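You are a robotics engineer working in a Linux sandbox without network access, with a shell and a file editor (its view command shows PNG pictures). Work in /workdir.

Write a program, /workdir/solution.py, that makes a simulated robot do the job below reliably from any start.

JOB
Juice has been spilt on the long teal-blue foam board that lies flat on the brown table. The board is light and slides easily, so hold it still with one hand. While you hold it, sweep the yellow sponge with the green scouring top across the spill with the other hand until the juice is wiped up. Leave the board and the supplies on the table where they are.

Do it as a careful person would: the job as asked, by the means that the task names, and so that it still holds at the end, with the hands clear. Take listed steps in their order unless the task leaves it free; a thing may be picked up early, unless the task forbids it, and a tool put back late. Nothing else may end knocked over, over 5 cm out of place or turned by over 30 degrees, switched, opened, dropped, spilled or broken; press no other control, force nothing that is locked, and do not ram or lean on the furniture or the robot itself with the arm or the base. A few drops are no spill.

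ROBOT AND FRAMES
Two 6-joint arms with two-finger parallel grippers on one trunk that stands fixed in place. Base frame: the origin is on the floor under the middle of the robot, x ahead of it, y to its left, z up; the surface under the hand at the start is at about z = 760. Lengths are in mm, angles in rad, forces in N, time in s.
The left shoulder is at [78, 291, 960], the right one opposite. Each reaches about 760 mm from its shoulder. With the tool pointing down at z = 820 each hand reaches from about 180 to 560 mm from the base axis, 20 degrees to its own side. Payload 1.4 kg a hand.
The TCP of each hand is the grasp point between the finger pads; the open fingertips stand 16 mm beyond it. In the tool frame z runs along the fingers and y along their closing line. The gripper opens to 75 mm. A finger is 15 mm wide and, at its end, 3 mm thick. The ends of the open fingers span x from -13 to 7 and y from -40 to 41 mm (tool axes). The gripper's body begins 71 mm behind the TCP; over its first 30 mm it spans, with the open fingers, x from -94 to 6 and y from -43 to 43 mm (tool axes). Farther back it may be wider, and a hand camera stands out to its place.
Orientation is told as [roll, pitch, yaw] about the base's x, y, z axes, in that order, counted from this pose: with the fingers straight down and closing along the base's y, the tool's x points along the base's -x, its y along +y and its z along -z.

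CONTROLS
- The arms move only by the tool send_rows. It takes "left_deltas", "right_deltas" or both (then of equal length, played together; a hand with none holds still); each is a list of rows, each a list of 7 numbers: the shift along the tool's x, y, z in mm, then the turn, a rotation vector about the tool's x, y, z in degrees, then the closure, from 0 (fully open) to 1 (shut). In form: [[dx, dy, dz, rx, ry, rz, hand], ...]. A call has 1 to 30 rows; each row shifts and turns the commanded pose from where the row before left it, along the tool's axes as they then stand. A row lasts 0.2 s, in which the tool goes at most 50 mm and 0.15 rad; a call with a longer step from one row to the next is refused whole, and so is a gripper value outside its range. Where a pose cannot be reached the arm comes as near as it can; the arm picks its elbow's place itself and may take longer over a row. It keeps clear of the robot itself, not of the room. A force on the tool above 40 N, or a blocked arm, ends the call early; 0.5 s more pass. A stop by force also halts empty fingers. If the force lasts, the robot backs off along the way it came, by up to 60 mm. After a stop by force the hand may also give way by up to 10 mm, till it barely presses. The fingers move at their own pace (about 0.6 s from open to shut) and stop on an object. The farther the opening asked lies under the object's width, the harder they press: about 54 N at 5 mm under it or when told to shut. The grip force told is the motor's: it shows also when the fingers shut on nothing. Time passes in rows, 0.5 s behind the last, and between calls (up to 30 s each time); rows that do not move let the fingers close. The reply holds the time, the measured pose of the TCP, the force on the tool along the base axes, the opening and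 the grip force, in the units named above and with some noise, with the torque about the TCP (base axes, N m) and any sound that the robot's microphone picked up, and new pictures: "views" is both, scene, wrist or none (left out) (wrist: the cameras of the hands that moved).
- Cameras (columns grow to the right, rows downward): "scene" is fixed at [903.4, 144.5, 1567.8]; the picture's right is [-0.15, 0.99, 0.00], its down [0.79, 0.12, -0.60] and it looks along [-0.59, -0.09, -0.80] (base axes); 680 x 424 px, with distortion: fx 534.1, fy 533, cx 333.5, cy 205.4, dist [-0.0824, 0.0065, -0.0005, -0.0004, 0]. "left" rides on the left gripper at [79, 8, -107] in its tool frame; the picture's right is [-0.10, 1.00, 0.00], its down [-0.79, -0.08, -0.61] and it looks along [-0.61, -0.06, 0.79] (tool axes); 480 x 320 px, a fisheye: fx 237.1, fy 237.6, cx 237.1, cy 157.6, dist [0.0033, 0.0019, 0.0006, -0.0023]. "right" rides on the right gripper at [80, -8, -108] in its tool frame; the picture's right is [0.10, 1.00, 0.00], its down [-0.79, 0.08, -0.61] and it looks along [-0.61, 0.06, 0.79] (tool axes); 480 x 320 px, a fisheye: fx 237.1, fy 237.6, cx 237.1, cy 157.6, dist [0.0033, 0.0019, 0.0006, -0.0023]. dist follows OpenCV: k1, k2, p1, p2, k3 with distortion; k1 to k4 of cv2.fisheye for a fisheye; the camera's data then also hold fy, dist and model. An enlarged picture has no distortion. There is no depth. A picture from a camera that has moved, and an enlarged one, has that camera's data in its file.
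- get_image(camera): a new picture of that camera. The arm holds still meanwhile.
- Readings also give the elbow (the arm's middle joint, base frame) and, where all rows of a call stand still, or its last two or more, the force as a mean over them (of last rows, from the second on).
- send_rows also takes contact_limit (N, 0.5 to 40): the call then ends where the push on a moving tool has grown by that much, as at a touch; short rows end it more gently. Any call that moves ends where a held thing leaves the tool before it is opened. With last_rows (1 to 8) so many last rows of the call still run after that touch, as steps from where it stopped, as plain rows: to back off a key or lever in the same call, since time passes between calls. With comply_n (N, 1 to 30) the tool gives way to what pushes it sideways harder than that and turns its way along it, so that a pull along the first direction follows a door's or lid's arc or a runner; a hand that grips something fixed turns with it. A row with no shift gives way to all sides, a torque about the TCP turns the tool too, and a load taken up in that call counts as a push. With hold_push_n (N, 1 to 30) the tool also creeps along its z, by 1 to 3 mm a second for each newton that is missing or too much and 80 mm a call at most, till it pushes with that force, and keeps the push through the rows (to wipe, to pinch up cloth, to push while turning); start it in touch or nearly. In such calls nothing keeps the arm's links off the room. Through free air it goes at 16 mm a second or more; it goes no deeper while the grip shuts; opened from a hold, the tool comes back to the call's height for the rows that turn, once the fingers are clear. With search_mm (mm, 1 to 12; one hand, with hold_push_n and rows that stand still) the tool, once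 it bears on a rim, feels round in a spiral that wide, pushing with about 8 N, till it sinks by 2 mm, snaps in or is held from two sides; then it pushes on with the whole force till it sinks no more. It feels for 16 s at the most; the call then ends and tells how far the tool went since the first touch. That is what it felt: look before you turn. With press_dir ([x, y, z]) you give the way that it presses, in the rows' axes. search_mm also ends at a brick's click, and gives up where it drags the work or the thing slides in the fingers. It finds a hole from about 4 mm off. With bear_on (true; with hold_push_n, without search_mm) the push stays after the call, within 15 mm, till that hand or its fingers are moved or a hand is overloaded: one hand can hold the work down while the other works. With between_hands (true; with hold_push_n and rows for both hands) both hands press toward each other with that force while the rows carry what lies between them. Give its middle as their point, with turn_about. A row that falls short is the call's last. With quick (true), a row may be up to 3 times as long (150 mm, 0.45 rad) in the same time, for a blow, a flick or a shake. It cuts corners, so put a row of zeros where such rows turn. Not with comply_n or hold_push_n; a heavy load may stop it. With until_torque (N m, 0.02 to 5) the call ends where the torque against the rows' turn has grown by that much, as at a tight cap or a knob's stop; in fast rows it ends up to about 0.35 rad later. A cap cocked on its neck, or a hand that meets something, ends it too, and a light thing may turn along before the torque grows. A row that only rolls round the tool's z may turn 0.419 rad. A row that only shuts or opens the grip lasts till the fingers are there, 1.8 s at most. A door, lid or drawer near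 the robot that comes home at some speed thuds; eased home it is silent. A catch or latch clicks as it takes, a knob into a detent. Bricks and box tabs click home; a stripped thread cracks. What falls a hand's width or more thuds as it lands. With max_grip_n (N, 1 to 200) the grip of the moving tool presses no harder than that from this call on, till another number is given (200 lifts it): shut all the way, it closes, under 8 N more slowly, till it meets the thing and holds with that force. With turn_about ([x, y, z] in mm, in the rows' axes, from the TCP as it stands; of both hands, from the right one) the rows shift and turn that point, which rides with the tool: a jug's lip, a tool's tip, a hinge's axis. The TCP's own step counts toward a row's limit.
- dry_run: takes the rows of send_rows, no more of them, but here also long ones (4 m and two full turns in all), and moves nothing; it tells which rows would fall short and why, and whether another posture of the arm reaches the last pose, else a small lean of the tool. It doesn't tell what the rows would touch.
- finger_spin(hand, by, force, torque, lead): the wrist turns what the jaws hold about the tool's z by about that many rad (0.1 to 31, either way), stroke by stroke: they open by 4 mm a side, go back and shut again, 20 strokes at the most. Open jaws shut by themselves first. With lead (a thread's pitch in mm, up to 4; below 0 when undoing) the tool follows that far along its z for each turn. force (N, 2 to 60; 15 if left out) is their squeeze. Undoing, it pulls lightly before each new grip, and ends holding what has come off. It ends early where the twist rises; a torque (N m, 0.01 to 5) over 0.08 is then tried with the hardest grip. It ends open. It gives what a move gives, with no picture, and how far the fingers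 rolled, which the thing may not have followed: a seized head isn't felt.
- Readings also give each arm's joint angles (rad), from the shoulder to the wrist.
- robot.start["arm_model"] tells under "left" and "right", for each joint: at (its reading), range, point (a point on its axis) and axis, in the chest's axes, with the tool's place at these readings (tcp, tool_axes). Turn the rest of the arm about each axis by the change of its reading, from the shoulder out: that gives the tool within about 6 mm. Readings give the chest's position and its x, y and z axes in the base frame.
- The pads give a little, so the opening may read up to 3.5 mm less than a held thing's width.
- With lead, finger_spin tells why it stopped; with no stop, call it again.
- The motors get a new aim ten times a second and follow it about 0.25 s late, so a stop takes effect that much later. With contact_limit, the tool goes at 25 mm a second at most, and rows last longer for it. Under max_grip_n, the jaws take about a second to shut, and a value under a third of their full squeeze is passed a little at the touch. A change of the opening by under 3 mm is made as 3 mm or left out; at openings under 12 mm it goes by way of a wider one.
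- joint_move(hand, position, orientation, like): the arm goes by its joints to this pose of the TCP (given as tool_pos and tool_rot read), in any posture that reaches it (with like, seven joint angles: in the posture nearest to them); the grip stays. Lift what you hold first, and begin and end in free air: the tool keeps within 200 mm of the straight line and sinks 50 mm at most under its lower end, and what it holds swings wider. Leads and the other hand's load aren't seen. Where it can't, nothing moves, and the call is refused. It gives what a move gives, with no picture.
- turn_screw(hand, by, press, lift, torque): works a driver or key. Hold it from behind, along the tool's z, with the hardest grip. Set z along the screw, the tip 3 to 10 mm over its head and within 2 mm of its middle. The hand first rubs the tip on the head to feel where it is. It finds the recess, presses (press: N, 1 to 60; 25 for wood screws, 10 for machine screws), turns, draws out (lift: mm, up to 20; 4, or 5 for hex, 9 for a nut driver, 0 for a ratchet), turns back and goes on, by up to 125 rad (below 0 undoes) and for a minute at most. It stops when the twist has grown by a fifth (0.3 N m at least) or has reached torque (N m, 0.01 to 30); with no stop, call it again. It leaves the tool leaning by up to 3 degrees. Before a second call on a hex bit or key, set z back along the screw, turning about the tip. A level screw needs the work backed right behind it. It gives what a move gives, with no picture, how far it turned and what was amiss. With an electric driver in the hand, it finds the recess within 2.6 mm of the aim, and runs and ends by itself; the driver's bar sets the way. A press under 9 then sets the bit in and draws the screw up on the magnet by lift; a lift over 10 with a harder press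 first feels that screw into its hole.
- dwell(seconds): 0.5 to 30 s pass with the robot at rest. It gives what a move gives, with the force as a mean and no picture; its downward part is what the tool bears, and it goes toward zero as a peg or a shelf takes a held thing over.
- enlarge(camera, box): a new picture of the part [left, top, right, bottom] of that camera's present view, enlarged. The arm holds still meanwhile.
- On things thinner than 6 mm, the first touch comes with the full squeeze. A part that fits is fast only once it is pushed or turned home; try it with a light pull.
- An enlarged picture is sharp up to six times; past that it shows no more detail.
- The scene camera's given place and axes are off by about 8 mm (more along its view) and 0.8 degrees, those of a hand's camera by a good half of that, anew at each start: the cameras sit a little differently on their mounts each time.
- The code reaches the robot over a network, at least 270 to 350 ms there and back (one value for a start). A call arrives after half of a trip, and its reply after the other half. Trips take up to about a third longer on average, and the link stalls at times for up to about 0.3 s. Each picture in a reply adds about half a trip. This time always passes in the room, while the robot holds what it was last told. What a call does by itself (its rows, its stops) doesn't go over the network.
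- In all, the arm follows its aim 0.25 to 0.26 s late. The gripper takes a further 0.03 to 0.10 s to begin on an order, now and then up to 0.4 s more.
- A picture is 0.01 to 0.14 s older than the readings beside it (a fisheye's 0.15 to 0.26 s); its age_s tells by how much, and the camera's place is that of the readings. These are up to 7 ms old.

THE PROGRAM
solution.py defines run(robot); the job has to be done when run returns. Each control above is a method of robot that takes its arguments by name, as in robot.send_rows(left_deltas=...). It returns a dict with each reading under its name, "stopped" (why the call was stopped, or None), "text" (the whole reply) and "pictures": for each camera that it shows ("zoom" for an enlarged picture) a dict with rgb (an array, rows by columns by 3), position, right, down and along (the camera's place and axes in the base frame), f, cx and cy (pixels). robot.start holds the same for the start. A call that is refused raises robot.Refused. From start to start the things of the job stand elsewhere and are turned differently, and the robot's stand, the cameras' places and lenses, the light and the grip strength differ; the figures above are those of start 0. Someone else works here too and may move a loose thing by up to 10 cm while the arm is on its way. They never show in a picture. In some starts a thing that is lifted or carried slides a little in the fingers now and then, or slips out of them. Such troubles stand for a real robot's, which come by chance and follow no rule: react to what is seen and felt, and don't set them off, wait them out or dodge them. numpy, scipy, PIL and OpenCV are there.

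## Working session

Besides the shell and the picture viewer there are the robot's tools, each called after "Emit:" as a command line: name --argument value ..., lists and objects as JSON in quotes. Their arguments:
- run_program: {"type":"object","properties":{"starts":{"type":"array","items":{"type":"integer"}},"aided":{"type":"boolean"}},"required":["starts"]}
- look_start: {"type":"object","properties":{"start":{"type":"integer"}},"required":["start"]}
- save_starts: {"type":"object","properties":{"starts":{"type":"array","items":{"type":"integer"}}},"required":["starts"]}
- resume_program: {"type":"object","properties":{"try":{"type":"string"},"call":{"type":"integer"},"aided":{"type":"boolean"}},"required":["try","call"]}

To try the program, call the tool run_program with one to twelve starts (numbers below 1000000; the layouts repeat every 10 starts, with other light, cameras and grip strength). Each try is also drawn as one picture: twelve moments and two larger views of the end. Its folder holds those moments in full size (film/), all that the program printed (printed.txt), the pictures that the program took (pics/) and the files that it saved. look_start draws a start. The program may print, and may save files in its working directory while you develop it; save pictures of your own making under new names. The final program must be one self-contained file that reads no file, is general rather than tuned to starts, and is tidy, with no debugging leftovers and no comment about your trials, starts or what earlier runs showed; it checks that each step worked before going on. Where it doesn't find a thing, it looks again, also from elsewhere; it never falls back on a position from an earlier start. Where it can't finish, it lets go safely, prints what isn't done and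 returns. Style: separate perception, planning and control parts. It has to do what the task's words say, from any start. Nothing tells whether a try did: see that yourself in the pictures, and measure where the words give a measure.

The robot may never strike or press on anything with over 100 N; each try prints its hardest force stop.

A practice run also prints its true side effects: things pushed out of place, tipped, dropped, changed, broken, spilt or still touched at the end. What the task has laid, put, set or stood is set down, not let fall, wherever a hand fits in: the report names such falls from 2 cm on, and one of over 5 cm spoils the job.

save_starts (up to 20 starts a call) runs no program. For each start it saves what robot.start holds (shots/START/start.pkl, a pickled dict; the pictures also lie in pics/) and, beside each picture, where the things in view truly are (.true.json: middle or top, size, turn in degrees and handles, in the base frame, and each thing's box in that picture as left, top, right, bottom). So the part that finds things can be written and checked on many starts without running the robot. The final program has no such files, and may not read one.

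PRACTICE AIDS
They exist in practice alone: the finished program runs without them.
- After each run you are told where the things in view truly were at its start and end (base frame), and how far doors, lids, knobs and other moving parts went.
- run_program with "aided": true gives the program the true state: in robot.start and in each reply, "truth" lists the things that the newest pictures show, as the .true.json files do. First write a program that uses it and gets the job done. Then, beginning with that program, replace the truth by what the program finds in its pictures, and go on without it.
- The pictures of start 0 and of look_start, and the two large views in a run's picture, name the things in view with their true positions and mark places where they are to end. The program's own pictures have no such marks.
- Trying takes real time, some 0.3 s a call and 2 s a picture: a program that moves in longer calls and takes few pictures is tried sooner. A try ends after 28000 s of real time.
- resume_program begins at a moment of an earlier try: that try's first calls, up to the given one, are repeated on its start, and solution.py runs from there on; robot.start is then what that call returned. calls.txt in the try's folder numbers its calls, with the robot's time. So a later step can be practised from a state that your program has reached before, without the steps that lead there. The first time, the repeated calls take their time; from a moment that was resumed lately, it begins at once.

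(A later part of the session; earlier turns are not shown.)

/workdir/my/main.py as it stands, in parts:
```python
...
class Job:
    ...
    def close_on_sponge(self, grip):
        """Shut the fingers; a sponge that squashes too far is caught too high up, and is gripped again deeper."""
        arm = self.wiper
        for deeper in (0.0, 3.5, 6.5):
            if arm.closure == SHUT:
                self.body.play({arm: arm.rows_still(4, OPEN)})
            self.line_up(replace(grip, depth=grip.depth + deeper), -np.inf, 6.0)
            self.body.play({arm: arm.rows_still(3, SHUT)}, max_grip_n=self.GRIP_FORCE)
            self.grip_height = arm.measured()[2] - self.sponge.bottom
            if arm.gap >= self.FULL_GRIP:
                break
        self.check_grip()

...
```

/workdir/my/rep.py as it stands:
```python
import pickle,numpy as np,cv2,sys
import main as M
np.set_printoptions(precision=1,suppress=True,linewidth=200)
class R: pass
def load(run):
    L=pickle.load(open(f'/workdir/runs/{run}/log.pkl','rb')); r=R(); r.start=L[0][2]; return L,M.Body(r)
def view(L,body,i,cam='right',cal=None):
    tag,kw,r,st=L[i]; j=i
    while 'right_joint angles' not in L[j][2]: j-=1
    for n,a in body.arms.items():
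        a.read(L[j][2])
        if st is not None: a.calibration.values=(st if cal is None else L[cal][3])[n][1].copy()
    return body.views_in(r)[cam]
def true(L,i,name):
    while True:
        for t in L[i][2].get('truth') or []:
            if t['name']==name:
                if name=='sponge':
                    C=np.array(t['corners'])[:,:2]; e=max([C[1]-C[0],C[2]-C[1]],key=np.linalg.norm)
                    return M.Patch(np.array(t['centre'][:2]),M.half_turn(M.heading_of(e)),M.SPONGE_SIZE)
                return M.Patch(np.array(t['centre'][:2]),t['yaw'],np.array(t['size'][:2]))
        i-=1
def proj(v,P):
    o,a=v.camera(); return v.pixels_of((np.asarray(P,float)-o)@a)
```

View /workdir/my/b.png

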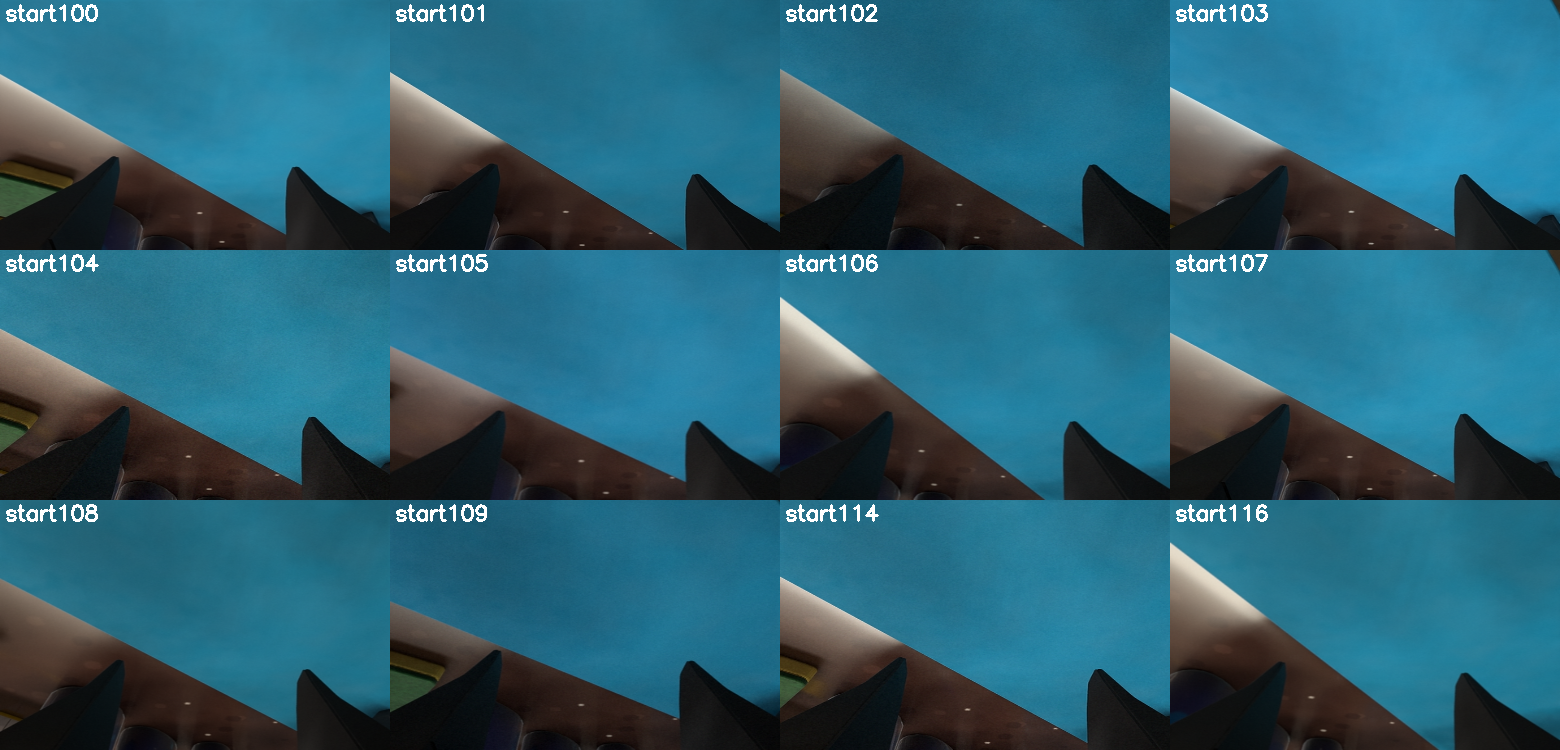

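```bash
cd /workdir; cat my/c24.py; cut -c1-230 runs/012_start105/trace.txt
```

```text
from rep import *
import glob,sys,re
def meas(L,b,i):
    a=b.arms['right']; a.read(L[i][2]); a.calibration.values=L[i][3]['right'][1]; return a.measured()
for run in sorted(sum((glob.glob(f'/workdir/runs/{x}*') for x in sys.argv[1:]),[])):
    L,b=load(run.split('/')[-1])
    idx=[i for i,(tag,kw,r,st) in enumerate(L) if 'right_deltas' in kw and kw['right_deltas'][-1][-1]==1]
    if not idx: continue
    i=idx[0]; tr=open(run+'/trace.txt').read().split('\n'); k=[n for n,l in enumerate(tr) if l.startswith(f'{i:3d} ')][0]
    top=float(re.search(r'top=np.float64\(([\d.]+)',tr[k-1]).group(1))
    p0,p1=meas(L,b,i-1),meas(L,b,i); lev=lambda p: p[2]-M.tip_drop(np.r_[p[:5],0])
    o=f"{run[14:]:12s} tilt {p1[4]:3.0f} roll {p1[5]:3.0f} top {top:.0f} depth {top-lev(p0):4.1f} -> {top-lev(p1):4.1f} move {(p1-p0)[:3]} Fz {L[i-1][2]['right_ft_force'][2]:4.1f} {L[i][2]['right_ft_force'][2]:4.1f} gaps {L[i][2]['right_finger_gap']:.0f} {L[idx[1]][2]['right_finger_gap']:.0f} | wipe tips"
    for j in idx:
        if L[j][0]=='wipe': p=meas(L,b,j); o+=f" {p[2]-M.tip_drop(p)-765:4.1f} ({L[j][2]['right_ft_force'][2]:.0f}N)"
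    print(o)
      find_fingertips (0.0s) -> None
      find_fingertips (0.0s) -> [[179.  130.5]
 [306.5 121.5]]
      find_board (0.4s) -> Patch(centre=([368. ,  98.9]), heading=np.float64(89.88545933264679), size=([599.9, 219.5]))
      find_sponge (0.1s) -> (Sponge(centre=([ 566.2, -154.4]), heading=np.float64(83.4308659856546), size=([93., 63.]), top=np.float64(791.6343634450784)), np.True_)
      find_sponge (0.0s) -> (Sponge(centre=([ 574.5, -153.6]), heading=np.float64(83.85073075654807), size=([93., 63.]), top=np.float64(792.6425083961807)), np.True_)
      find_sponge (0.1s) -> (Sponge(centre=([ 517. , -199.4]), heading=np.float64(48.09935557563807), size=([93., 63.]), top=np.float64(793.990342576491)), False)
      find_spill (0.0s) -> Patch(centre=([418.6,   0.9]), heading=np.float64(89.88545933264679), size=([68., 54.]))
  1    3.6 survey                       l n11 goal[368.4 280.  871.    0.    0.    0. ] meas[365.8 282.5 867.8   0.4  -0.3   0.2] F[-1.7  0.3  0.1] gap 74.9 gf 0.1 hold None 
  1    3.6 survey                       r n11 goal[320.6 -81.4 905.   40.    0.    0. ] meas[317.8 -81.6 903.7  40.1  -0.4   0. ] F[-0.2 -1.8  1.1] gap 74.9 gf 0.1 hold None 
      find_fingertips (0.0s) -> [[171.3 126.5]
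 [301.9 136.5]]
      find_fingertips (0.0s) -> [[178.7 132.5]
 [306.5 121.5]]
      find_board (0.3s) -> Patch(centre=([369.1, 101.5]), heading=np.float64(89.78704389612776), size=([599.6, 219.4]))
      find_spill (0.0s) -> Patch(centre=([419.4,   3.5]), heading=np.float64(89.78704389612776), size=([68., 54.]))
  2    7.0 hold_board                   l n 9 goal[369.8 282.7 777.    0.    0.    0. ] meas[371.3 280.9 782.1  -0.2   0.2  -0.2] F[1.4 0.6 4.2] gap 74.9 gf 0.1 hold None 
  3    9.5 hold_board                   l n 8 goal[369.8 282.7 777.    0.    0.    0. ] meas[371.5 282.  779.4  -0.1  -0.    0.4] F[-3.  -1.  17.1] gap 74.9 gf 0.1 hold 15 
      find_spill (0.0s) -> Patch(centre=([419.4,   2.5]), heading=np.float64(89.78704389612776), size=([70., 54.]))
  5   13.3 take_sponge/look_for_sponge  r n12 goal[ 392.  -142.4 1015.    -3.9   25.     0. ] meas[ 394.9 -143.  1018.    -3.9   25.5    0.5] F[ 0.9 -0.1 -1.7] gap 74.9 gf 0.1 hold 15 
      find_sponge (0.1s) -> (Sponge(centre=([ 580.1, -156.3]), heading=np.float64(83.08981577697307), size=([93., 63.]), top=np.float64(793.6405174009294)), np.True_)
      plan_trip (0.8s) -> Plan(take=Grip(flip=0.0, tilt=30, roll=0, behind=7.5, depth=21.5), wipe_heading=np.float64(37.0123768935558), leave=Grip(flip=0.0, tilt=30, roll=0, behind=7.5, depth=21.5))
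  6   19.2 take_sponge                  r n18 goal[ 575.1 -197.9  849.    83.1   30.     0. ] meas[ 573.1 -199.4  847.6   82.8   29.4    0.1] F[-11.7  -0.3  -1.4] gap 74.9 gf 0.0 hold 15 
  7   20.6 take_sponge/line_up          r n 3 goal[ 575.1 -197.9  849.    83.1   30.     0. ] meas[ 573.1 -199.4  847.6   82.8   29.4    0.1] F[-9.6 -0.6 -0.7] gap 74.9 gf 0.2 hold 15 
      find_sponge (0.1s) -> (Sponge(centre=([ 571.4, -155.8]), heading=np.float64(83.57231559563792), size=([93., 63.]), top=np.float64(792.9487886699491)), np.True_)
  8   22.9 take_sponge/line_up          r n 6 goal[ 568.8 -179.   816.3   83.6   30.     0. ] meas[ 565.9 -178.1  807.6   83.9   29.9    0.8] F[ 5.5 -0.5  0.8] gap 74.9 gf 0.0 hold 15 
      find_sponge (0.0s) -> (Sponge(centre=([ 569.8, -150.4]), heading=np.float64(83.20226721588745), size=([93., 63.]), top=np.float64(792.0535390795005)), np.True_)
  9   24.7 take_sponge/line_up          r n 4 goal[ 568.1 -164.4  799.4   83.2   30.     0. ] meas[ 568.2 -163.9  800.3   83.2   30.     0. ] F[ 3.1 -0.6  1.1] gap 74.9 gf 0.1 hold 15 
      find_sponge (0.1s) -> (Sponge(centre=([ 569.3, -150.7]), heading=np.float64(83.42875695929803), size=([93., 63.]), top=np.float64(791.9507146638452)), np.True_)
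 10   26.6 take_sponge/close_on_sponge/line_up r n 4 goal[ 568.4 -158.1  787.8   83.4   30.     0. ] meas[ 570.2 -159.1  793.7   83.3   30.2   -0.4] F[-3.2 -1.2  2.1] gap 74.9 gf 0.0 hold 15 
      find_sponge (0.1s) -> (Sponge(centre=([ 568.9, -150.8]), heading=np.float64(83.38920661967322), size=([93., 63.]), top=np.float64(791.7643971047689)), np.True_)
 11   31.7 take_sponge/close_on_sponge  r n 3 goal[ 570.2 -159.1  793.7   83.3   30.2   -0.4] meas[ 571.6 -158.   794.1   83.2   30.6   -0.7] F[10.4  0.9  3.1] gap 29.4 gf 9.4 hold 15 
 12   34.5 take_sponge/close_on_sponge  r n 4 goal[ 570.2 -159.1  793.7   83.3   30.2   -0.4] meas[ 570.6 -158.7  795.4   83.1   30.5   -0.5] F[1.5 0.2 1.1] gap 74.9 gf 0.1 hold 15 
 13   36.0 take_sponge/close_on_sponge/line_up r n 3 goal[ 568.  -158.2  784.1   83.4   30.     0. ] meas[ 568.8 -158.7  785.7   83.3   30.4   -0.1] F[ 1.7 -0.9  1. ] gap 74.9 gf 0.0 hold 15 
      find_sponge (0.1s) -> (Sponge(centre=([ 570.2, -150.6]), heading=np.float64(82.94295847057211), size=([93., 63.]), top=np.float64(792.0462135506432)), np.True_)
 14   40.2 take_sponge/close_on_sponge  r n 3 goal[ 568.8 -158.7  785.7   83.3   30.4   -0.1] meas[ 567.3 -158.   782.2   83.3   30.    -0.1] F[4.  0.4 1.4] gap 40.0 gf 8.4 hold 15 
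 15   43.9 wipe/carry                   r n14 goal[418.6 -93.1 804.2  37.   30.    0. ] meas[417.9 -93.3 802.   37.2  29.8  -0.3] F[ 3.7 -0.6  0.2] gap 38.4 gf 8.9 hold 15 
 16   50.8 wipe                         r n30 goal[418.6 -93.1 767.2  37.   26.    0. ] meas[433.4 -70.6 784.7  38.4  31.5   1.3] F[4.2 5.1 1.6] gap 32.3 gf 11.5 hold 15 
 17   57.6 wipe                         r n30 goal[418.6 -93.1 767.2  37.   26.    0. ] meas[416.9 -68.3 782.4  39.2  28.6   3.4] F[-11.6  -0.4   9.1] gap 31.0 gf 12.2 hold 15 
 18   63.6 wipe                         r n26 goal[418.6 -93.1 767.2  37.   26.    0. ] meas[433.9 -68.5 784.4  38.6  32.    1.4] F[2.9 4.7 1.9] gap 31.0 gf 13.0 hold 15 
 19   67.2 return_sponge/carry          r n13 goal[ 569.3 -158.1  802.2   82.9   30.     0. ] meas[ 570.1 -158.3  803.1   82.8   29.8   -0.5] F[-12.9  -1.4   0.3] gap 30.7 gf 11.6 hold 15 
 20   68.8 return_sponge                r n 4 goal[ 569.3 -158.1  776.2   82.9   30.     0. ] meas[ 570.9 -158.3  782.2   83.1   29.7   -0.4] F[5.4 0.5 3. ] gap 31.0 gf 12.0 hold 15 
 21   73.1 return_sponge                r n15 goal[ 565.9 -196.4  849.6   83.1   29.7   -0.4] meas[ 567.1 -196.7  847.8   83.1   29.5   -0.4] F[ 1.7  0.1 -1.4] gap 74.9 gf 0.1 hold 15 
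      find_sponge (0.1s) -> (Sponge(centre=([ 572.8, -152.1]), heading=np.float64(82.95664263517216), size=([93., 63.]), top=np.float64(793.5252675611072)), np.True_)
 22   77.1 inspect                      r n14 goal[373.5 -36.2 905.   40.1  10.    0. ] meas[373.1 -35.1 904.3  40.3  10.   -0. ] F[4.5 3.4 0.6] gap 74.9 gf 0.0 hold 15 
      find_fingertips (0.0s) -> None
      find_board (0.2s) -> Patch(centre=([371.1, 104.3]), heading=np.float64(90.0100520886511), size=([600. , 219.8]))
      find_spill (0.0s) -> None
 25   81.4 clear_hands/lift_hands       l n 9 goal[373.4 283.  905.   -0.2   0.1   0.5] meas[371.5 284.3 883.5  -0.4   0.4   0.5] F[-0.3 -0.2 -2.7] gap 74.9 gf 0.0 hold None 
 25   81.4 clear_hands/lift_hands       r n 9 goal[371.9 -35.1 905.   40.6   9.8  -0. ] meas[371.9 -35.1 904.3  40.6   9.8  -0. ] F[3.3 2.6 0.7] gap 74.9 gf 0.0 hold None 
```

View /workdir/runs/012_start105/film.png

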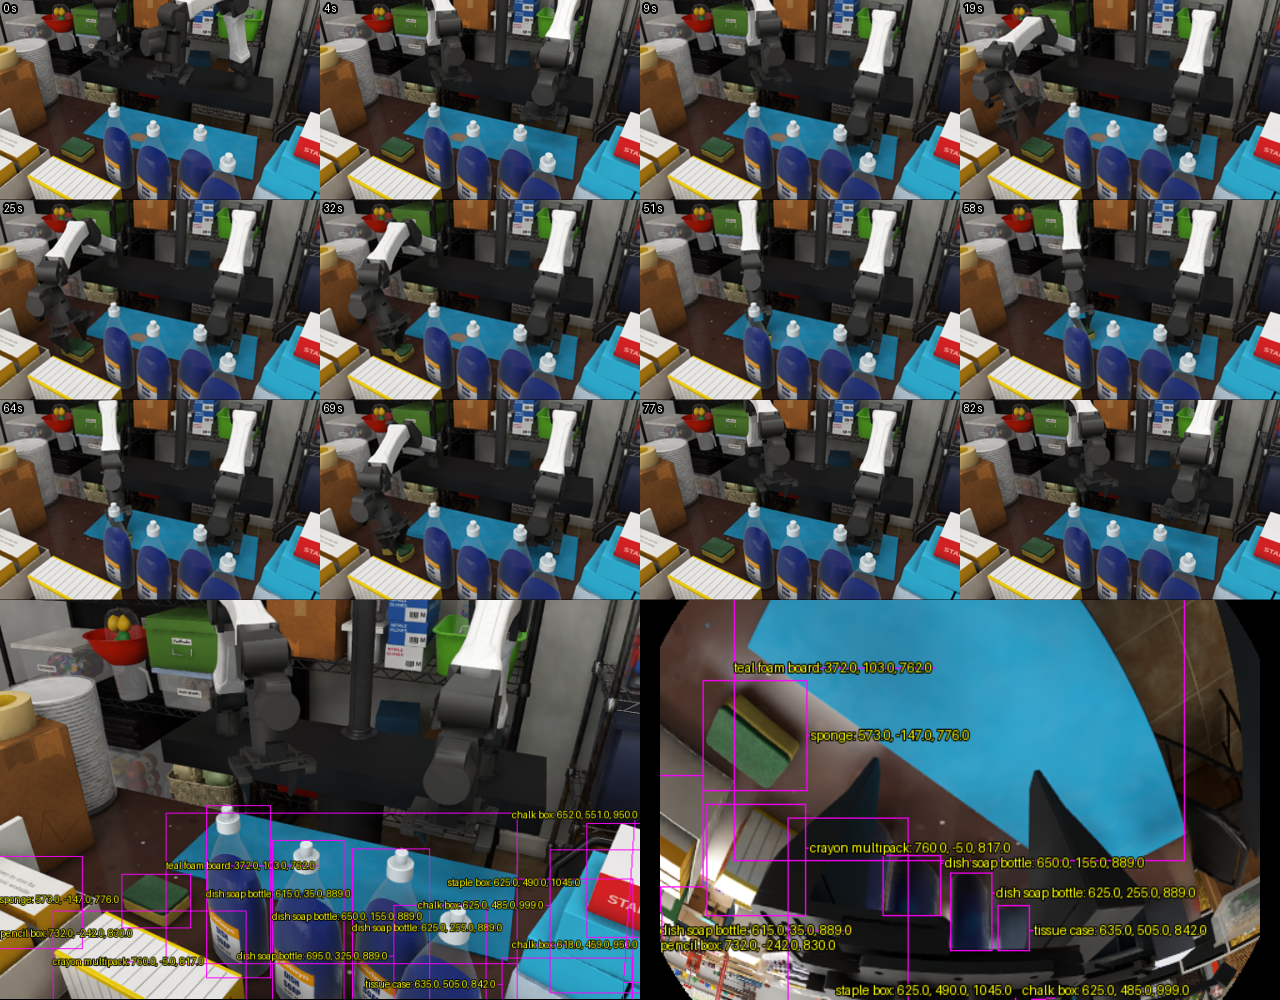

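```bash
cd /workdir; export OMP_NUM_THREADS=1; sed -i 's/for deeper in (0.0, 3.5, 6.5):/for deeper in (0.0, 2.5, 5.0):/' my/main.py; cat my/fd.py; (time timeout 560 python3 my/fd.py 0 24) 2>&1 | grep -v "^    " | cut -c1-220 | tail -90
```

```text
import sys,main as M,fake,numpy as np,io,contextlib
np.set_printoptions(precision=0,suppress=True,linewidth=200)
def free(r,P):
    C=P.to_world(np.array([[a,b] for a in (-1,0,1) for b in (-1,0,1)])*P.size/2)
    return min(pt.outside(C).min() for pt,_,_ in r.obst)>10 and (r.board.outside(C).min()>5)
for k in range(int(sys.argv[1]),int(sys.argv[2])):
    rng=np.random.default_rng(k); st=k%20; kind=(k//20+k)%3; r=fake.Fake(st,k)
    if kind==0:
        while True:
            sh=M.direction(rng.uniform(0,360))*rng.uniform(40,100); tu=rng.uniform(-25,25)
            if free(r,M.Patch(r.sponge.centre+sh,r.sponge.heading+tu,r.sponge.size)): break
        r.move=(rng.choice([110,200,300]),sh,tu); d=f'move {r.move}'
    elif kind==1: r.slip=int(rng.integers(5,120)); d=f'slip {r.slip}'
    else: r.boardmove=(rng.choice([830,900]),np.array([rng.uniform(-30,30),rng.uniform(-40,90)])); d=f'board {r.boardmove}'
    o=io.StringIO()
    with contextlib.redirect_stdout(o): M.run(r)
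    print(k,st,d.replace('np.float64','').replace('np.int64',''),'\n   ',o.getvalue().replace('\n',' / '),'\n   ',r.summary(),flush=True)
0 0 move ((110), array([-37., -43.]), -22.951323803190267) 
1 1 slip 59 
2 2 board ((900), array([-12.,  66.])) 
3 3 move ((300), array([47., 28.]), 15.063723260319847) 
4 4 slip 88 
5 5 board ((900), array([18., 27.])) 
6 6 move ((200), array([-70.,  70.]), 6.637813630357304) 
7 7 slip 113 
8 8 board ((900), array([29.,  1.])) 
9 9 move ((300), array([ 39., -42.]), 5.157407502578092) 
10 10 slip 94 
11 11 board ((830), array([-0., 38.])) 
12 12 move ((110), array([-1., 97.]), -15.533980773011935) 
13 13 slip 108 
14 14 board ((830), array([-8., 51.])) 
15 15 move ((110), array([-31., -83.]), -7.779662110357165) 
16 16 slip 66 
17 17 board ((900), array([-20.,  33.])) 
18 18 move ((200), array([-46., -59.]), -1.2319515135031978) 
19 19 slip 72 
20 0 move ((110), array([-64.,  -9.]), -21.418022639766754) 
21 1 slip 39 
22 2 board ((900), array([-18., -28.])) 
23 3 move ((200), array([60., 52.]), 17.672855298258035) 

real	4m56.846s
user	4m49.640s
sys	0m7.444s
```

```bash
cd /workdir; export OMP_NUM_THREADS=1; timeout 560 python3 my/fd.py 0 30 > my/fd_out.txt 2>&1; sed -E 's/ *look \[[^]]*\] \/ *//g; s/ *Plan\(take=[^/]*\/ *//g' my/fd_out.txt | cut -c1-260
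```

```text
0 0 move ((110), array([-37., -43.]), -22.951323803190267) 
    Trying again: the sponge is no longer where it was seen / The juice is wiped up and the sponge is back in its place. /  
    t79 calls25 pics18 passes4/6.0 back1/0 clear(39, 'obst0 ball10 right call15') arms74 trunk(19, 'r', 10, 16) ['moved', 'grip [-11.  -2.] -0 z33', 'release -3']
1 1 slip 59 
    Trying again: left the tool / The juice is wiped up and the sponge is back in its place. /  
    t99 calls31 pics20 passes6/8.7 back2/1 clear(28, 'obst4 ball2 right call12') arms71 trunk(-30, 'r', 19, 16) ['grip [-13.   1.] 0 z31', 'slip from 2', 'grip [-27.  -1.] 0 z32', 'release -3']
2 2 board ((900), array([-12.,  66.])) 
    The juice is wiped up and the sponge is back in its place. /  
    t78 calls20 pics15 passes6/6.0 back3/1 clear(11, 'obst0 sponge call16') arms97 trunk(27, 'l', 1, 16) ['grip [-30.  -3.] -0 z34', 'release -3']
3 3 move ((300), array([47., 28.]), 15.063723260319847) 
    The juice is wiped up and the sponge is back in its place. /  
    t73 calls21 pics16 passes2/6.0 back0/0 clear(32, 'obst4 ball4 right call6') arms66 trunk(10, 'r', 5, 16) ['moved', 'grip [-11.  -4.] 0 z37', 'release -3']
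4 4 slip 88 
    Trying again: left the tool / The juice is wiped up and the sponge is back in its place. /  
    t105 calls32 pics20 passes11/11.0 back2/-0 clear(17, 'obst0 ball10 right call29') arms93 trunk(2, 'r', 17, 16) ['grip [-27.  -2.] 0 z32', 'slip from 2', 'grip [-26.  -1.] 0 z34', 'release -3']
5 5 board ((900), array([18., 27.])) 
    The juice is wiped up and the sponge is back in its place. /  
    t66 calls20 pics15 passes4/6.0 back1/0 clear(36, 'obst4 ball11 right call18') arms68 trunk(16, 'r', 5, 16) ['grip [-10.   0.] 0 z35', 'release -3']
6 6 move ((200), array([-70.,  70.]), 6.637813630357304) 
    Trying again: the sponge is no longer where it was seen / The juice is wiped up and the sponge is back in its place. /  
    t89 calls24 pics17 passes4/5.9 back1/1 clear(9, 'obst4 ball4 right call5') arms65 trunk(9, 'r', 5, 16) ['moved', 'grip [-11.  -2.] -0 z29', 'release -3']
7 7 slip 113 
    Trying again: left the tool / The juice is wiped up and the sponge is back in its place. /  
    t87 calls30 pics20 passes4/5.9 back3/0 clear(31, 'obst4 ball5 right call24') arms54 trunk(-12, 'r', 1, 5) ['grip [-5.  5.] -0 z33', 'slip from 14', 'grip [-2.  4.] -0 z33', 'release -3']
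8 8 board ((900), array([29.,  1.])) 
    The juice is wiped up and the sponge is back in its place. /  
    t63 calls20 pics15 passes4/5.9 back0/0 clear(40, 'obst0 ball4 right call13') arms61 trunk(25, 'r', 5, 16) ['grip [-8.  2.] -1 z30', 'release -3']
9 9 move ((300), array([ 39., -42.]), 5.157407502578092) 
    The juice is wiped up and the sponge is back in its place. /  
    t66 calls20 pics15 passes4/6.0 back1/0 clear(16, 'obst7 sponge call17') arms76 trunk(1, 'l', 1, 11) ['moved', 'grip [-17.  -0.] -1 z30', 'release -3']
10 10 slip 94 
    Trying again: left the tool / The juice is wiped up and the sponge is back in its place. /  
    t104 calls32 pics20 passes7/11.2 back2/0 clear(16, 'obst0 ball10 right call29') arms97 trunk(-20, 'r', 18, 16) ['grip [-26.  -1.] -0 z28', 'slip from 2', 'grip [-26.  -1.] -0 z30', 'release -3']
11 11 board ((830), array([-0., 38.])) 
    Trying again: the board has been moved / The juice is wiped up and the sponge is back in its place. /  
    t87 calls28 pics21 passes4/5.9 back1/1 clear(24, 'obst4 ball2 right call26') arms59 trunk(14, 'r', 22, 16) ['grip [-11.  -1.] 1 z28', 'release -3']
12 12 move ((110), array([-1., 97.]), -15.533980773011935) 
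    Trying again: the sponge is no longer where it was seen / Not done: the sponge lies where it cannot be gripped for the job. /  
    t27 calls10 pics10 passes0/0.0 back0/0 clear(77, 'obst9 ball10 left call2') arms131 trunk(8, 'r', 5, 16) ['moved']
13 13 slip 108 
    Trying again: left the tool / The juice is wiped up and the sponge is back in its place. /  
    t115 calls33 pics21 passes7/11.7 back1/1 clear(30, 'obst4 ball4 right call31') arms63 trunk(-7, 'l', 1, 5) ['grip [-14.  -7.] -0 z36', 'slip from 2', 'grip [-14.  -7.] 0 z37', 'release -3']
14 14 board ((830), array([-8., 51.])) 
    Trying again: the board has been moved / The juice is wiped up and the sponge is back in its place. /  
    t81 calls27 pics20 passes4/5.9 back2/0 clear(8, 'obst0 sponge call19') arms69 trunk(7, 'r', 21, 16) ['grip [-32.   3.] -0 z32', 'release -3']
15 15 move ((110), array([-31., -83.]), -7.779662110357165) 
    Trying again: the sponge is no longer where it was seen / The juice is wiped up and the sponge is back in its place. /  
    t79 calls24 pics17 passes6/6.0 back1/0 clear(-16, 'obst4 ball5 right call11') arms50 trunk(22, 'r', 5, 16) ['moved', 'grip [-5. -2.] 0 z30', 'release -3']
16 16 slip 66 
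    Trying again: left the tool / The juice is wiped up and the sponge is back in its place. /  
    t109 calls32 pics20 passes5/7.9 back1/0 clear(17, 'obst4 ball4 right call29') arms69 trunk(-28, 'r', 17, 16) ['grip [-10.   3.] -0 z30', 'slip from 2', 'grip [-10.   2.] -0 z30', 'release -3']
17 17 board ((900), array([-20.,  33.])) 
    The juice is wiped up and the sponge is back in its place. /  
    t69 calls20 pics15 passes4/6.0 back1/0 clear(11, 'obst4 ball15 right call6') arms64 trunk(37, 'r', 1, 16) ['grip [-7.  1.] -0 z29', 'release -3']
18 18 move ((200), array([-46., -59.]), -1.2319515135031978) 
    Trying again: the sponge is no longer where it was seen / The juice is wiped up and the sponge is back in its place. /  
    t75 calls24 pics17 passes4/6.0 back1/0 clear(39, 'obst4 ball5 right call12') arms63 trunk(17, 'r', 9, 16) ['moved', 'grip [-12.  -3.] -0 z33', 'release -3']
19 19 slip 72 
    Trying again: left the tool / The juice is wiped up and the sponge is back in its place. /  
    t99 calls31 pics20 passes6/10.0 back2/-0 clear(22, 'obst0 ball10 right call28') arms86 trunk(1, 'r', 17, 16) ['grip [-27.  -3.] 0 z31', 'slip from 2', 'grip [-26.  -2.] -0 z33', 'release -3']
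20 0 move ((110), array([-64.,  -9.]), -21.418022639766754) 
    Trying again: the sponge is no longer where it was seen / The juice is wiped up and the sponge is back in its place. /  
    t80 calls25 pics18 passes6/6.0 back1/0 clear(28, 'obst0 ball10 right call22') arms93 trunk(4, 'r', 10, 16) ['moved', 'grip [-13.   1.] -0 z33', 'release -3']
21 1 slip 39 
    Trying again: left the tool / The juice is wiped up and the sponge is back in its place. /  
    t96 calls30 pics20 passes5/7.0 back1/1 clear(28, 'obst4 ball2 right call26') arms66 trunk(-17, 'r', 16, 16) ['grip [-13.   3.] -0 z31', 'slip from 2', 'grip [-20.   2.] -0 z30', 'release -3']
22 2 board ((900), array([-18., -28.])) 
    The juice is wiped up and the sponge is back in its place. /  
    t72 calls20 pics15 passes4/6.0 back3/1 clear(55, 'obst8 sponge call16') arms61 trunk(4, 'r', 5, 16) ['grip [-12.  -0.] 0 z33', 'release -3']
23 3 move ((200), array([60., 52.]), 17.672855298258035) 
    Trying again: the sponge is no longer where it was seen / The juice is wiped up and the sponge is back in its place. /  
    t80 calls24 pics17 passes4/6.0 back2/0 clear(45, 'obst4 ball4 right call6') arms64 trunk(4, 'r', 5, 16) ['moved', 'grip [-11.   1.] -0 z34', 'release -3']
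24 4 slip 49 
    Trying again: left the tool / The juice is wiped up and the sponge is back in its place. /  
    t95 calls31 pics20 passes6/7.9 back2/-0 clear(14, 'obst0 ball10 right call10') arms89 trunk(-5, 'r', 19, 16) ['grip [-26.   2.] -0 z30', 'slip from 2', 'grip [-26.   3.] -1 z32', 'release -3']
25 5 board ((900), array([-30., -12.])) 
    The juice is wiped up and the sponge is back in its place. /  
    t67 calls20 pics15 passes4/6.0 back1/0 clear(34, 'obst4 ball11 right call18') arms62 trunk(16, 'r', 5, 16) ['grip [-11.  -0.] -0 z36', 'release -3']
26 6 move ((200), array([-54.,   3.]), -21.619612090383693) 
    Trying again: the sponge is no longer where it was seen / The juice is wiped up and the sponge is back in its place. /  
    t86 calls25 pics18 passes4/5.9 back1/1 clear(-45, 'obst4 ball15 right call10') arms65 trunk(-5, 'r', 5, 16) ['moved', 'grip [ 9. -4.] -0 z29', 'release -3']
27 7 slip 5 
    Trying again: left the tool / The juice is wiped up and the sponge is back in its place. /  
    t86 calls29 pics20 passes4/6.0 back1/1 clear(17, 'obst4 ball2 right call27') arms68 trunk(-11, 'r', 1, 11) ['grip [-19.  -1.] 1 z34', 'slip from 8', 'grip [-19.  -1.] 1 z34', 'release -3']
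28 8 board ((900), array([23., 60.])) 
    The juice is wiped up and the sponge is back in its place. /  
    t64 calls20 pics15 passes4/5.8 back2/-1 clear(15, 'obst9 ball10 left call2') arms80 trunk(16, 'r', 5, 16) ['grip [-11.  -7.] 1 z30', 'release -3']
29 9 move ((110), array([-49.,  39.]), -23.827402332999924) 
    Trying again: the sponge is no longer where it was seen / The juice is wiped up and the sponge is back in its place. /  
    t79 calls25 pics18 passes6/6.0 back1/0 clear(10, 'obst0 sponge call22') arms89 trunk(2, 'l', 1, 5) ['moved', 'grip [-29.  -6.] 1 z30', 'release -3']
```

```bash
cd /workdir; export OMP_NUM_THREADS=1; cat my/fake.py; cat my/c19.py
```

```text
"""A rough offline stand-in for the robot: kinematics, play in the joints, boxes, ray-cast pictures."""
import pickle, copy, numpy as np, cv2, sys
from scipy.spatial.transform import Rotation as Rot
import main as M
from cam import truth
BOTTLE1={0:(615,35),1:(565,85)}
def room(s):
    import json
    things=[t for c in ('scene','left','right') for t in json.load(open(f'/workdir/shots/{s}/pics/000_{c}.true.json'))['things']]
    for t in things:
        if t['name']=='tall brown box': return np.array(t['centre'][:2])-[540,-420]
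        if t['name']=='paper plate pack': return np.array(t['centre'][:2])-[350,-495]
        if t['name']=='dish soap bottle' and abs(t['yaw']-68)<.5: return np.array(t['centre'][:2])-[615,85]
    return room((s+10)%20)
OBST=[((615,85),68,(96,53,258),(60,70,150)),((650,205),70,(96,53,258),(60,70,150)),((625,305),62,(96,53,258),(60,70,150)),((695,375),65,(96,53,258),(60,70,150)),
 ((540,-420),80,(165,170,303),(120,75,35)),((350,-495),0,(160,160,270),(170,170,170)),((760,45),84,(220,85,115),(200,200,200)),((732,-192),87,(200,60,140),(200,200,200)),
 ((730,-305),-8,(200,10,165),(200,200,200)),((635,555),70,(240,240,240),(110,140,190))]
def finger_mask(n):
    m=np.zeros((320,480),np.uint8)
    o=0 if n=='right' else 0
    cv2.fillPoly(m,[np.array([[180,125],[170,235],[300,240],[298,134],[385,238],[345,320],[125,320],[88,230]])],1)
    return m>0
class Refused(Exception): pass
class Fake:
    Refused=Refused
    def __init__(s,start,seed=0,move=None,slip=None,err=1.0,boardmove=None):
        rng=s.rng=np.random.default_rng(seed)
        st=s.st=pickle.load(open(f'/workdir/shots/{start}/start.pkl','rb')); T=truth(start)
        off=room(start); s.obst=[(M.Patch(np.array(c)+off,y,np.array(z[:2],float)),z[2],col) for c,y,z,col in OBST]
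        s.near=200+off[0]
        B=T['teal foam board']; s.board=M.Patch(np.array(B['centre'][:2]),B['yaw'],np.array([600.,220]))
        S=T['sponge']; C=np.array(S['corners'])[:,:2]; e=max([C[1]-C[0],C[2]-C[1]],key=np.linalg.norm)
        s.sponge=M.Patch(np.array(S['centre'][:2]),M.half_turn(M.heading_of(e)),np.array([93.,63])); s.home=copy.deepcopy(s.sponge)
        g=np.stack(np.meshgrid(np.arange(-40,40,2.),np.arange(-40,40,2.)),-1).reshape(-1,2)
        s.juice=g[(g[:,0]/33)**2+(g[:,1]/26)**2<1]+[-97,-54]; s.passes=np.zeros(len(s.juice))
        s.k={n:M.Kinematics(st['arm_model'][n],np.array(st['chest position'])) for n in ('left','right')}
        s.q={n:np.array(st[n+'_joint angles'])[s.k[n].moving] for n in s.k}
        s.dq={n:np.radians([.6,.6,1,1.3,1.3,2])*rng.normal(size=6)*err for n in s.k}
        s.cmd={n:[v[0] for v in s.k[n].forward(s.q[n])[:2]] for n in s.k}; s.free={n:s.q[n].copy() for n in s.k}
        s.gap={n:75. for n in s.k}; s.hold={n:None for n in s.k}; s.held=None; s.clock=0
        s.mount={}
        for n in s.k:
            p=st['pictures'][n]; t,a=s.cmd[n]; A=np.column_stack([p['right'],p['down'],p['along']])
            s.mount[n]=(a.T@(p['position']-t),a.T@A,rng.normal(size=3)*2.5*err,np.radians(.3)*rng.normal(size=3)*err)
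        s.serr=(rng.normal(size=3)*5*err,np.radians(.5)*rng.normal(size=3)*err)
        s.move,s.slip,s.boardmove=move,slip,boardmove; s.minclear=(999,''); s.events=[]; s.npic=0; s.ncall=0; s.carried=0; s.contact=0; s.armgap=999
        s.start=s.reply(['scene','left','right']); s.start['arm_model']=st['arm_model']
    def true(s,n):
        t,a,p,_=s.k[n].forward(s.q[n]+s.dq[n]); return t[0],a[0],p[0]
    def render(s,n):
        p=dict(s.st['pictures'][n]); s.npic+=1
        if n=='scene':
            A=np.column_stack([p['right'],p['down'],p['along']]); o=p['position']+A@s.serr[0]; A=A@M.turn_matrix(s.serr[1])
        else:
            mp,mA,dp,dr=s.mount[n]; t,a=[v[0] for v in s.k[n].forward(s.q[n])[:2]]; A=a@mA
            p.update(position=t+a@mp,right=A[:,0],down=A[:,1],along=A[:,2])
            t,a,_=s.true(n); A=a@mA; o=t+a@mp+A@dp; A=A@M.turn_matrix(dr)
        H,W=p['rgb'].shape[:2]; key=(n,H,W)
        if key not in s.__dict__.setdefault('rays',{}):
            s.rays[key]=M.View(p,None).rays(np.stack(np.meshgrid(np.arange(W),np.arange(H)),-1).reshape(-1,2))
        d=s.rays[key]@A.T; img=np.tile(np.array([45.,45,48]),(len(d),1)); best=np.full(len(d),1e9)
        t=(760-o[2])/np.minimum(d[:,2],-1e-6); P=o+d*t[:,None]; m=(P[:,0]>s.near)&(P[:,0]<950)&(abs(P[:,1])<900); img[m]=(85,58,52); best[m]=t[m]
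        def box(pt,z0,z1,col):
            oo=np.r_[pt.to_local(o[:2]),o[2]]; dd=np.column_stack([d[:,:2]@pt.axes.T,d[:,2]])+1e-12
            a=(np.r_[-pt.size/2,z0]-oo)/dd; b=(np.r_[pt.size/2,z1]-oo)/dd
            tn=np.minimum(a,b).max(1); tf=np.maximum(a,b).min(1); m=(tn<tf)&(tn>0)&(tn<best); img[m]=col; best[m]=tn[m]; return m
        m=box(s.board,760,765,(45,165,205))
        if (s.passes<1).any():
            l=s.board.to_local((o+d[m]*best[m,None])[:,:2]); G=np.zeros((302,112),bool); J=((s.juice[s.passes<1]+[301,111])/2).astype(int); G[J[:,0],J[:,1]]=1
            I=((l+[301,111])/2).astype(int); w=np.where(m)[0][G[I[:,0],I[:,1]]]; img[w]=(170,135,120)
        z=765 if s.board.outside(s.sponge.centre)<0 else 760
        box(s.sponge,z,z+28,(150,135,40)); box(s.sponge,z+28,z+34,(45,100,45))
        for pt,h,col in s.obst: box(pt,760,760+h,col)
        img=img.reshape(H,W,3)
        if n!='scene': img[finger_mask(n)]=(25,25,25)
        p['rgb']=np.clip(cv2.GaussianBlur(img,(0,0),.7)+s.rng.normal(size=img.shape)*2,0,255).astype(np.uint8); return p
    def reply(s,cams,stopped=None):
        r={'text':'','stopped':stopped,'clock':s.clock,'chest position':s.st['chest position'],'pictures':{c:s.render(c) for c in cams}}
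        for n in s.k:
            r[n+'_joint angles']=list(np.insert(s.q[n],2,0)); r[n+'_finger_gap']=s.gap[n]; r[n+'_ft_force']=[0,0,0]; r[n+'_grip_force']=0
            if s.hold[n]: r[n+'_still pressing with']=s.hold[n]
        return r
    def ik(s,n,t,a,q):
        for _ in range(30):
            T,A,P,S=[v[0] for v in s.k[n].forward(q)]
            e=np.r_[t-T,200*Rot.from_matrix(a@A.T).as_rotvec()]
            if abs(e).max()<.05: break
            J=np.hstack([np.cross(S,T-P),200*S]); q=np.clip(q+np.clip(np.linalg.solve(J@J.T+20*np.eye(6),J@e),-.3,.3),*s.k[n].limits)
        return q,abs(e).max()
    def step(s,n,row,push):
        t,a=s.cmd[n]; row=np.array(row,float)
        assert np.linalg.norm(row[:3])<=50 and np.radians(np.linalg.norm(row[3:6]))<=.15,row
        if abs(row[:6]).max()>0: s.hold[n]=None
        t=t+a@row[:3]; a=a@M.turn_matrix(np.radians(row[3:6]))
        if push: t=t+a[:,2]*8
        s.cmd[n]=[t,a]; q,e=s.ik(n,t,a,s.q[n])
        if e>2: s.events.append(f'short {e:.0f} {n} {t.round()}')
        F=M.Arm.FRICTION; s.q[n]=s.free[n]=np.clip(s.free[n],q-F,q+F)
        T,A,P=s.true(n); tips=T+M.FINGERTIPS*[1,s.gap[n]/75,1]@A.T
        surf=np.where(s.board.outside(tips[:,:2])<0,765.,760.)
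        if not s.held: surf=np.where(s.sponge.outside(tips[:,:2])<0,792,surf)
        pen=(surf-tips[:,2]).max(); pressed=False
        if n=='right' and s.held:
            low=(765 if s.board.outside(T[:2])<30 else 760)-(T[2]-s.held[2]); pressed=low>3; pen=max(pen,low-3)
        if pen>0:
            t0,a0=[v[0] for v in s.k[n].forward(s.q[n])[:2]]; s.q[n],_=s.ik(n,t0+[0,0,pen],a0,s.q[n]); T,A,P=s.true(n)
            if pen>45: s.events.append(f'deep {pen:.0f}')
        if push and pen>0: s.cmd[n][0]=t+[0,0,max(0,pen-20)]; s.hold[n]=push
        balls=np.vstack([T+M.HAND_BALLS[:,:3]@A.T,P[[3,4]],(P[2]+P[3])/2]); rad=np.r_[M.HAND_BALLS[:,3],45,45,45]
        s.__dict__.setdefault('balls',{})[n]=(balls,rad)
        c=M.Ground.TRUNK.outside(balls[:,:2])-rad; s.trunk=min(s.__dict__.get('trunk',(999,)),(round(c.min()),n[0],s.ncall,int(c.argmin())))
        if len(s.balls)==2:
            (b1,r1),(b2,r2)=s.balls.values(); s.armgap=min(s.armgap,(np.linalg.norm(b1[:,None]-b2,axis=2)-r1[:,None]-r2).min())
        for i,(pt,h,_) in enumerate(s.obst):
            dd=np.column_stack([np.abs(pt.to_local(balls[:,:2]))-pt.size/2,balls[:,2]-760-h]); c=np.linalg.norm(np.maximum(dd,0),axis=1)-rad
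            if c.min()<s.minclear[0]: s.minclear=(round(c.min()),f'obst{i} ball{c.argmin()} {n} call{s.ncall}')
        if n!='right': 
            if s.boardmove is not None and T[2]<s.boardmove[0]: s.board.centre=s.board.centre+s.boardmove[1]; s.boardmove=None
            return
        hd=M.heading_of(A[:,1])-90
        if s.move is not None and np.linalg.norm(T-np.r_[s.sponge.centre,776])<s.move[0]:
            s.sponge.centre=s.sponge.centre+s.move[1]; s.sponge.heading+=s.move[2]; s.home=copy.deepcopy(s.sponge); s.move=None; s.events.append('moved')
        if row[6]>.5 and s.gap[n]>70:
            l=s.sponge.to_local(T[:2])
            if abs(l[0])<40 and abs(l[1])<25 and T[2]<810:
                s.held=(M.Patch(T[:2],hd,0).to_local(s.sponge.centre),s.sponge.heading-hd,T[2]-(765 if s.board.outside(T[:2])<0 else 760)); s.gap[n]=36.; s.events.append(f'grip {l.round()} {M.half_turn(s.held[1]):.0f} z{s.held[2]:.0f}')
            else: s.gap[n]=0.; s.events.append('missed')
        if row[6]<.5:
            if s.held: s.events.append(f'release {T[2]-s.held[2]-760:.0f}')
            s.gap[n]=75.; s.held=None
        if s.held:
            s.sponge=M.Patch(M.Patch(T[:2],hd,0).to_world(s.held[0]),hd+s.held[1],s.sponge.size); s.carried+=1
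            for i,(pt,h,_) in enumerate(s.obst):
                c=pt.outside(s.sponge.to_world(np.array([[1,1],[1,-1],[-1,1],[-1,-1],[0,1],[0,-1]])*s.sponge.size/2)).min()
                if c<s.minclear[0]: s.minclear=(round(c),f'obst{i} sponge call{s.ncall}')
            inside=s.sponge.outside(s.board.to_world(s.juice))<-6
            if pressed and s.hold['left']: s.passes+=inside&~s.__dict__.get('was',np.zeros_like(inside)); s.was=inside; s.contact+=1
            if s.slip is not None and s.carried==s.slip:
                s.events.append(f'slip from {T[2]-s.held[2]-760:.0f}'); s.held=None; s.gap[n]=0.; return 'left the tool'
    def send_rows(s,left_deltas=None,right_deltas=None,views=None,hold_push_n=None,**kw):
        s.ncall+=1; rows={n:r for n,r in (('left',left_deltas),('right',right_deltas)) if r is not None}
        N={len(r) for r in rows.values()}; assert len(N)==1 and 1<=min(N)<=30,N
        stop=None
        for i in range(min(N)):
            for n,r in rows.items(): stop=s.step(n,r[i],hold_push_n) or stop
            s.clock+=.2
            if stop:
                for n in rows: s.cmd[n]=[v[0] for v in s.k[n].forward(s.q[n])[:2]]
                break
        s.clock+=1
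        return s.reply({None:[],'wrist':list(rows),'both':['scene']+list(rows),'scene':['scene']}[views],stop)
    def get_image(s,camera): s.ncall+=1; s.clock+=.5; return {'pictures':s.reply([camera])['pictures']}
    def enlarge(s,camera,box): return {}
    def dwell(s,seconds): s.ncall+=1; s.clock+=seconds+.4; return s.reply([])
    def summary(s):
        return f"t{s.clock:.0f} calls{s.ncall} pics{s.npic} passes{s.passes.min():.0f}/{s.passes.mean():.1f} back{np.linalg.norm(s.sponge.centre-s.home.centre):.0f}/{s.sponge.heading-s.home.heading:.0f} clear{s.minclear} arms{s.armgap:.0f} trunk{s.trunk} {s.events[:8]}"
if __name__=='__main__':
    for st in map(int,sys.argv[1:]):
        def pt(*a,_f=M.__dict__.setdefault('_pt',M.plan_trip)):
            p=_f(*a); print('   ',p); return p
        M.plan_trip=pt
        def tl(*a,_f=M.__dict__.setdefault('_tl',M.table_look_pose)):
            p=_f(*a); print('    look',p.round()); return p
        M.table_look_pose=tl
        r=Fake(st,st); M.run(r); print(st,r.summary())
from rep import *
import glob,fake
class TG:
    def __init__(s,obst): s.obst=obst
    def room_at(s,P):
        return np.min([np.linalg.norm(np.maximum(np.abs(pt.to_local(P[...,:2]))-pt.size/2,0),axis=-1)+np.minimum(pt.outside(P[...,:2]),0) for pt,_,_ in s.obst],axis=0)
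gs=[]
for run in sorted(glob.glob('/workdir/runs/008*')):
    s=int(run.split('start')[-1]); L,b=load(run.split('/')[-1]); k=b.arms['right'].kinematics
    off=fake.room(s); tg=TG([(M.Patch(np.array(c)+off,y,np.array(z[:2],float)),0,0) for c,y,z,col in fake.OBST]); S=true(L,0,'sponge'); S=M.Sponge(S.centre,S.heading,S.size)
    st=[view(L,b,0,c,cal=2) for c in ('scene','left','right')]; v1=view(L,b,1,cal=2); B=M.find_board([view(L,b,1,c,cal=2) for c in ('scene','left','right')])
    spill=M.find_spill([v1],B); pl=M.stroke_places(spill,B,-1); hold=M.hold_pose(B,spill,1); earlier=st+[v1]
    for i,(tag,kw,r,_) in enumerate(L):
        if tag.endswith('look_for_sponge') and r['pictures'] and i<50:
            v=view(L,b,i,cal=2); G=M.Ground(v,earlier,B,hold); earlier.append(v); sp,w=M.find_sponge(v,B); plan=M.plan_trip(k,G,sp,None,pl); g=plan.take
            print(s,i,w,'err',sp.centre-S.centre,f'top {sp.top:.0f}',g,'map',M.clearances(k,G,g.pose(sp)[None]).min().round(),'true',M.clearances(k,tg,g.pose(S.facing(sp.heading))[None]).min().round(),np.round(plan.wipe_heading))
            if s in (10,14,19,0,16) and (i<10 or i>38):
                im=np.clip(v.plan_view(G.CORNER+4*np.stack(np.meshgrid(np.arange(210),np.arange(350),indexing='ij'),-1),760)*1.5,0,255).astype(np.uint8)
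                im=cv2.resize(im,None,fx=4,fy=4); t=cv2.resize((G.distance<0).astype(np.uint8),None,fx=4,fy=4,interpolation=0)>0; im[M.grown(t,3)&~t]=(255,0,0)
                for P in [o[0] for o in tg.obst]+[S]:
                    C=P.to_world(np.array([[1,1],[1,-1],[-1,-1],[-1,1]])*P.size/2)+sp.centre-S.centre
                    cv2.polylines(im,[((C-G.CORNER)+2)[:,::-1].astype(np.int32)],True,(255,255,0))
                c=(sp.centre-G.CORNER).astype(int); gs.append(im[c[0]-200:c[0]+160,c[1]-200:c[1]+200])
while len(gs)%4: gs.append(0*gs[0])
cv2.imwrite('my/a.png',np.vstack([np.hstack(gs[i:i+4]) for i in range(0,len(gs),4)])[...,::-1])
```

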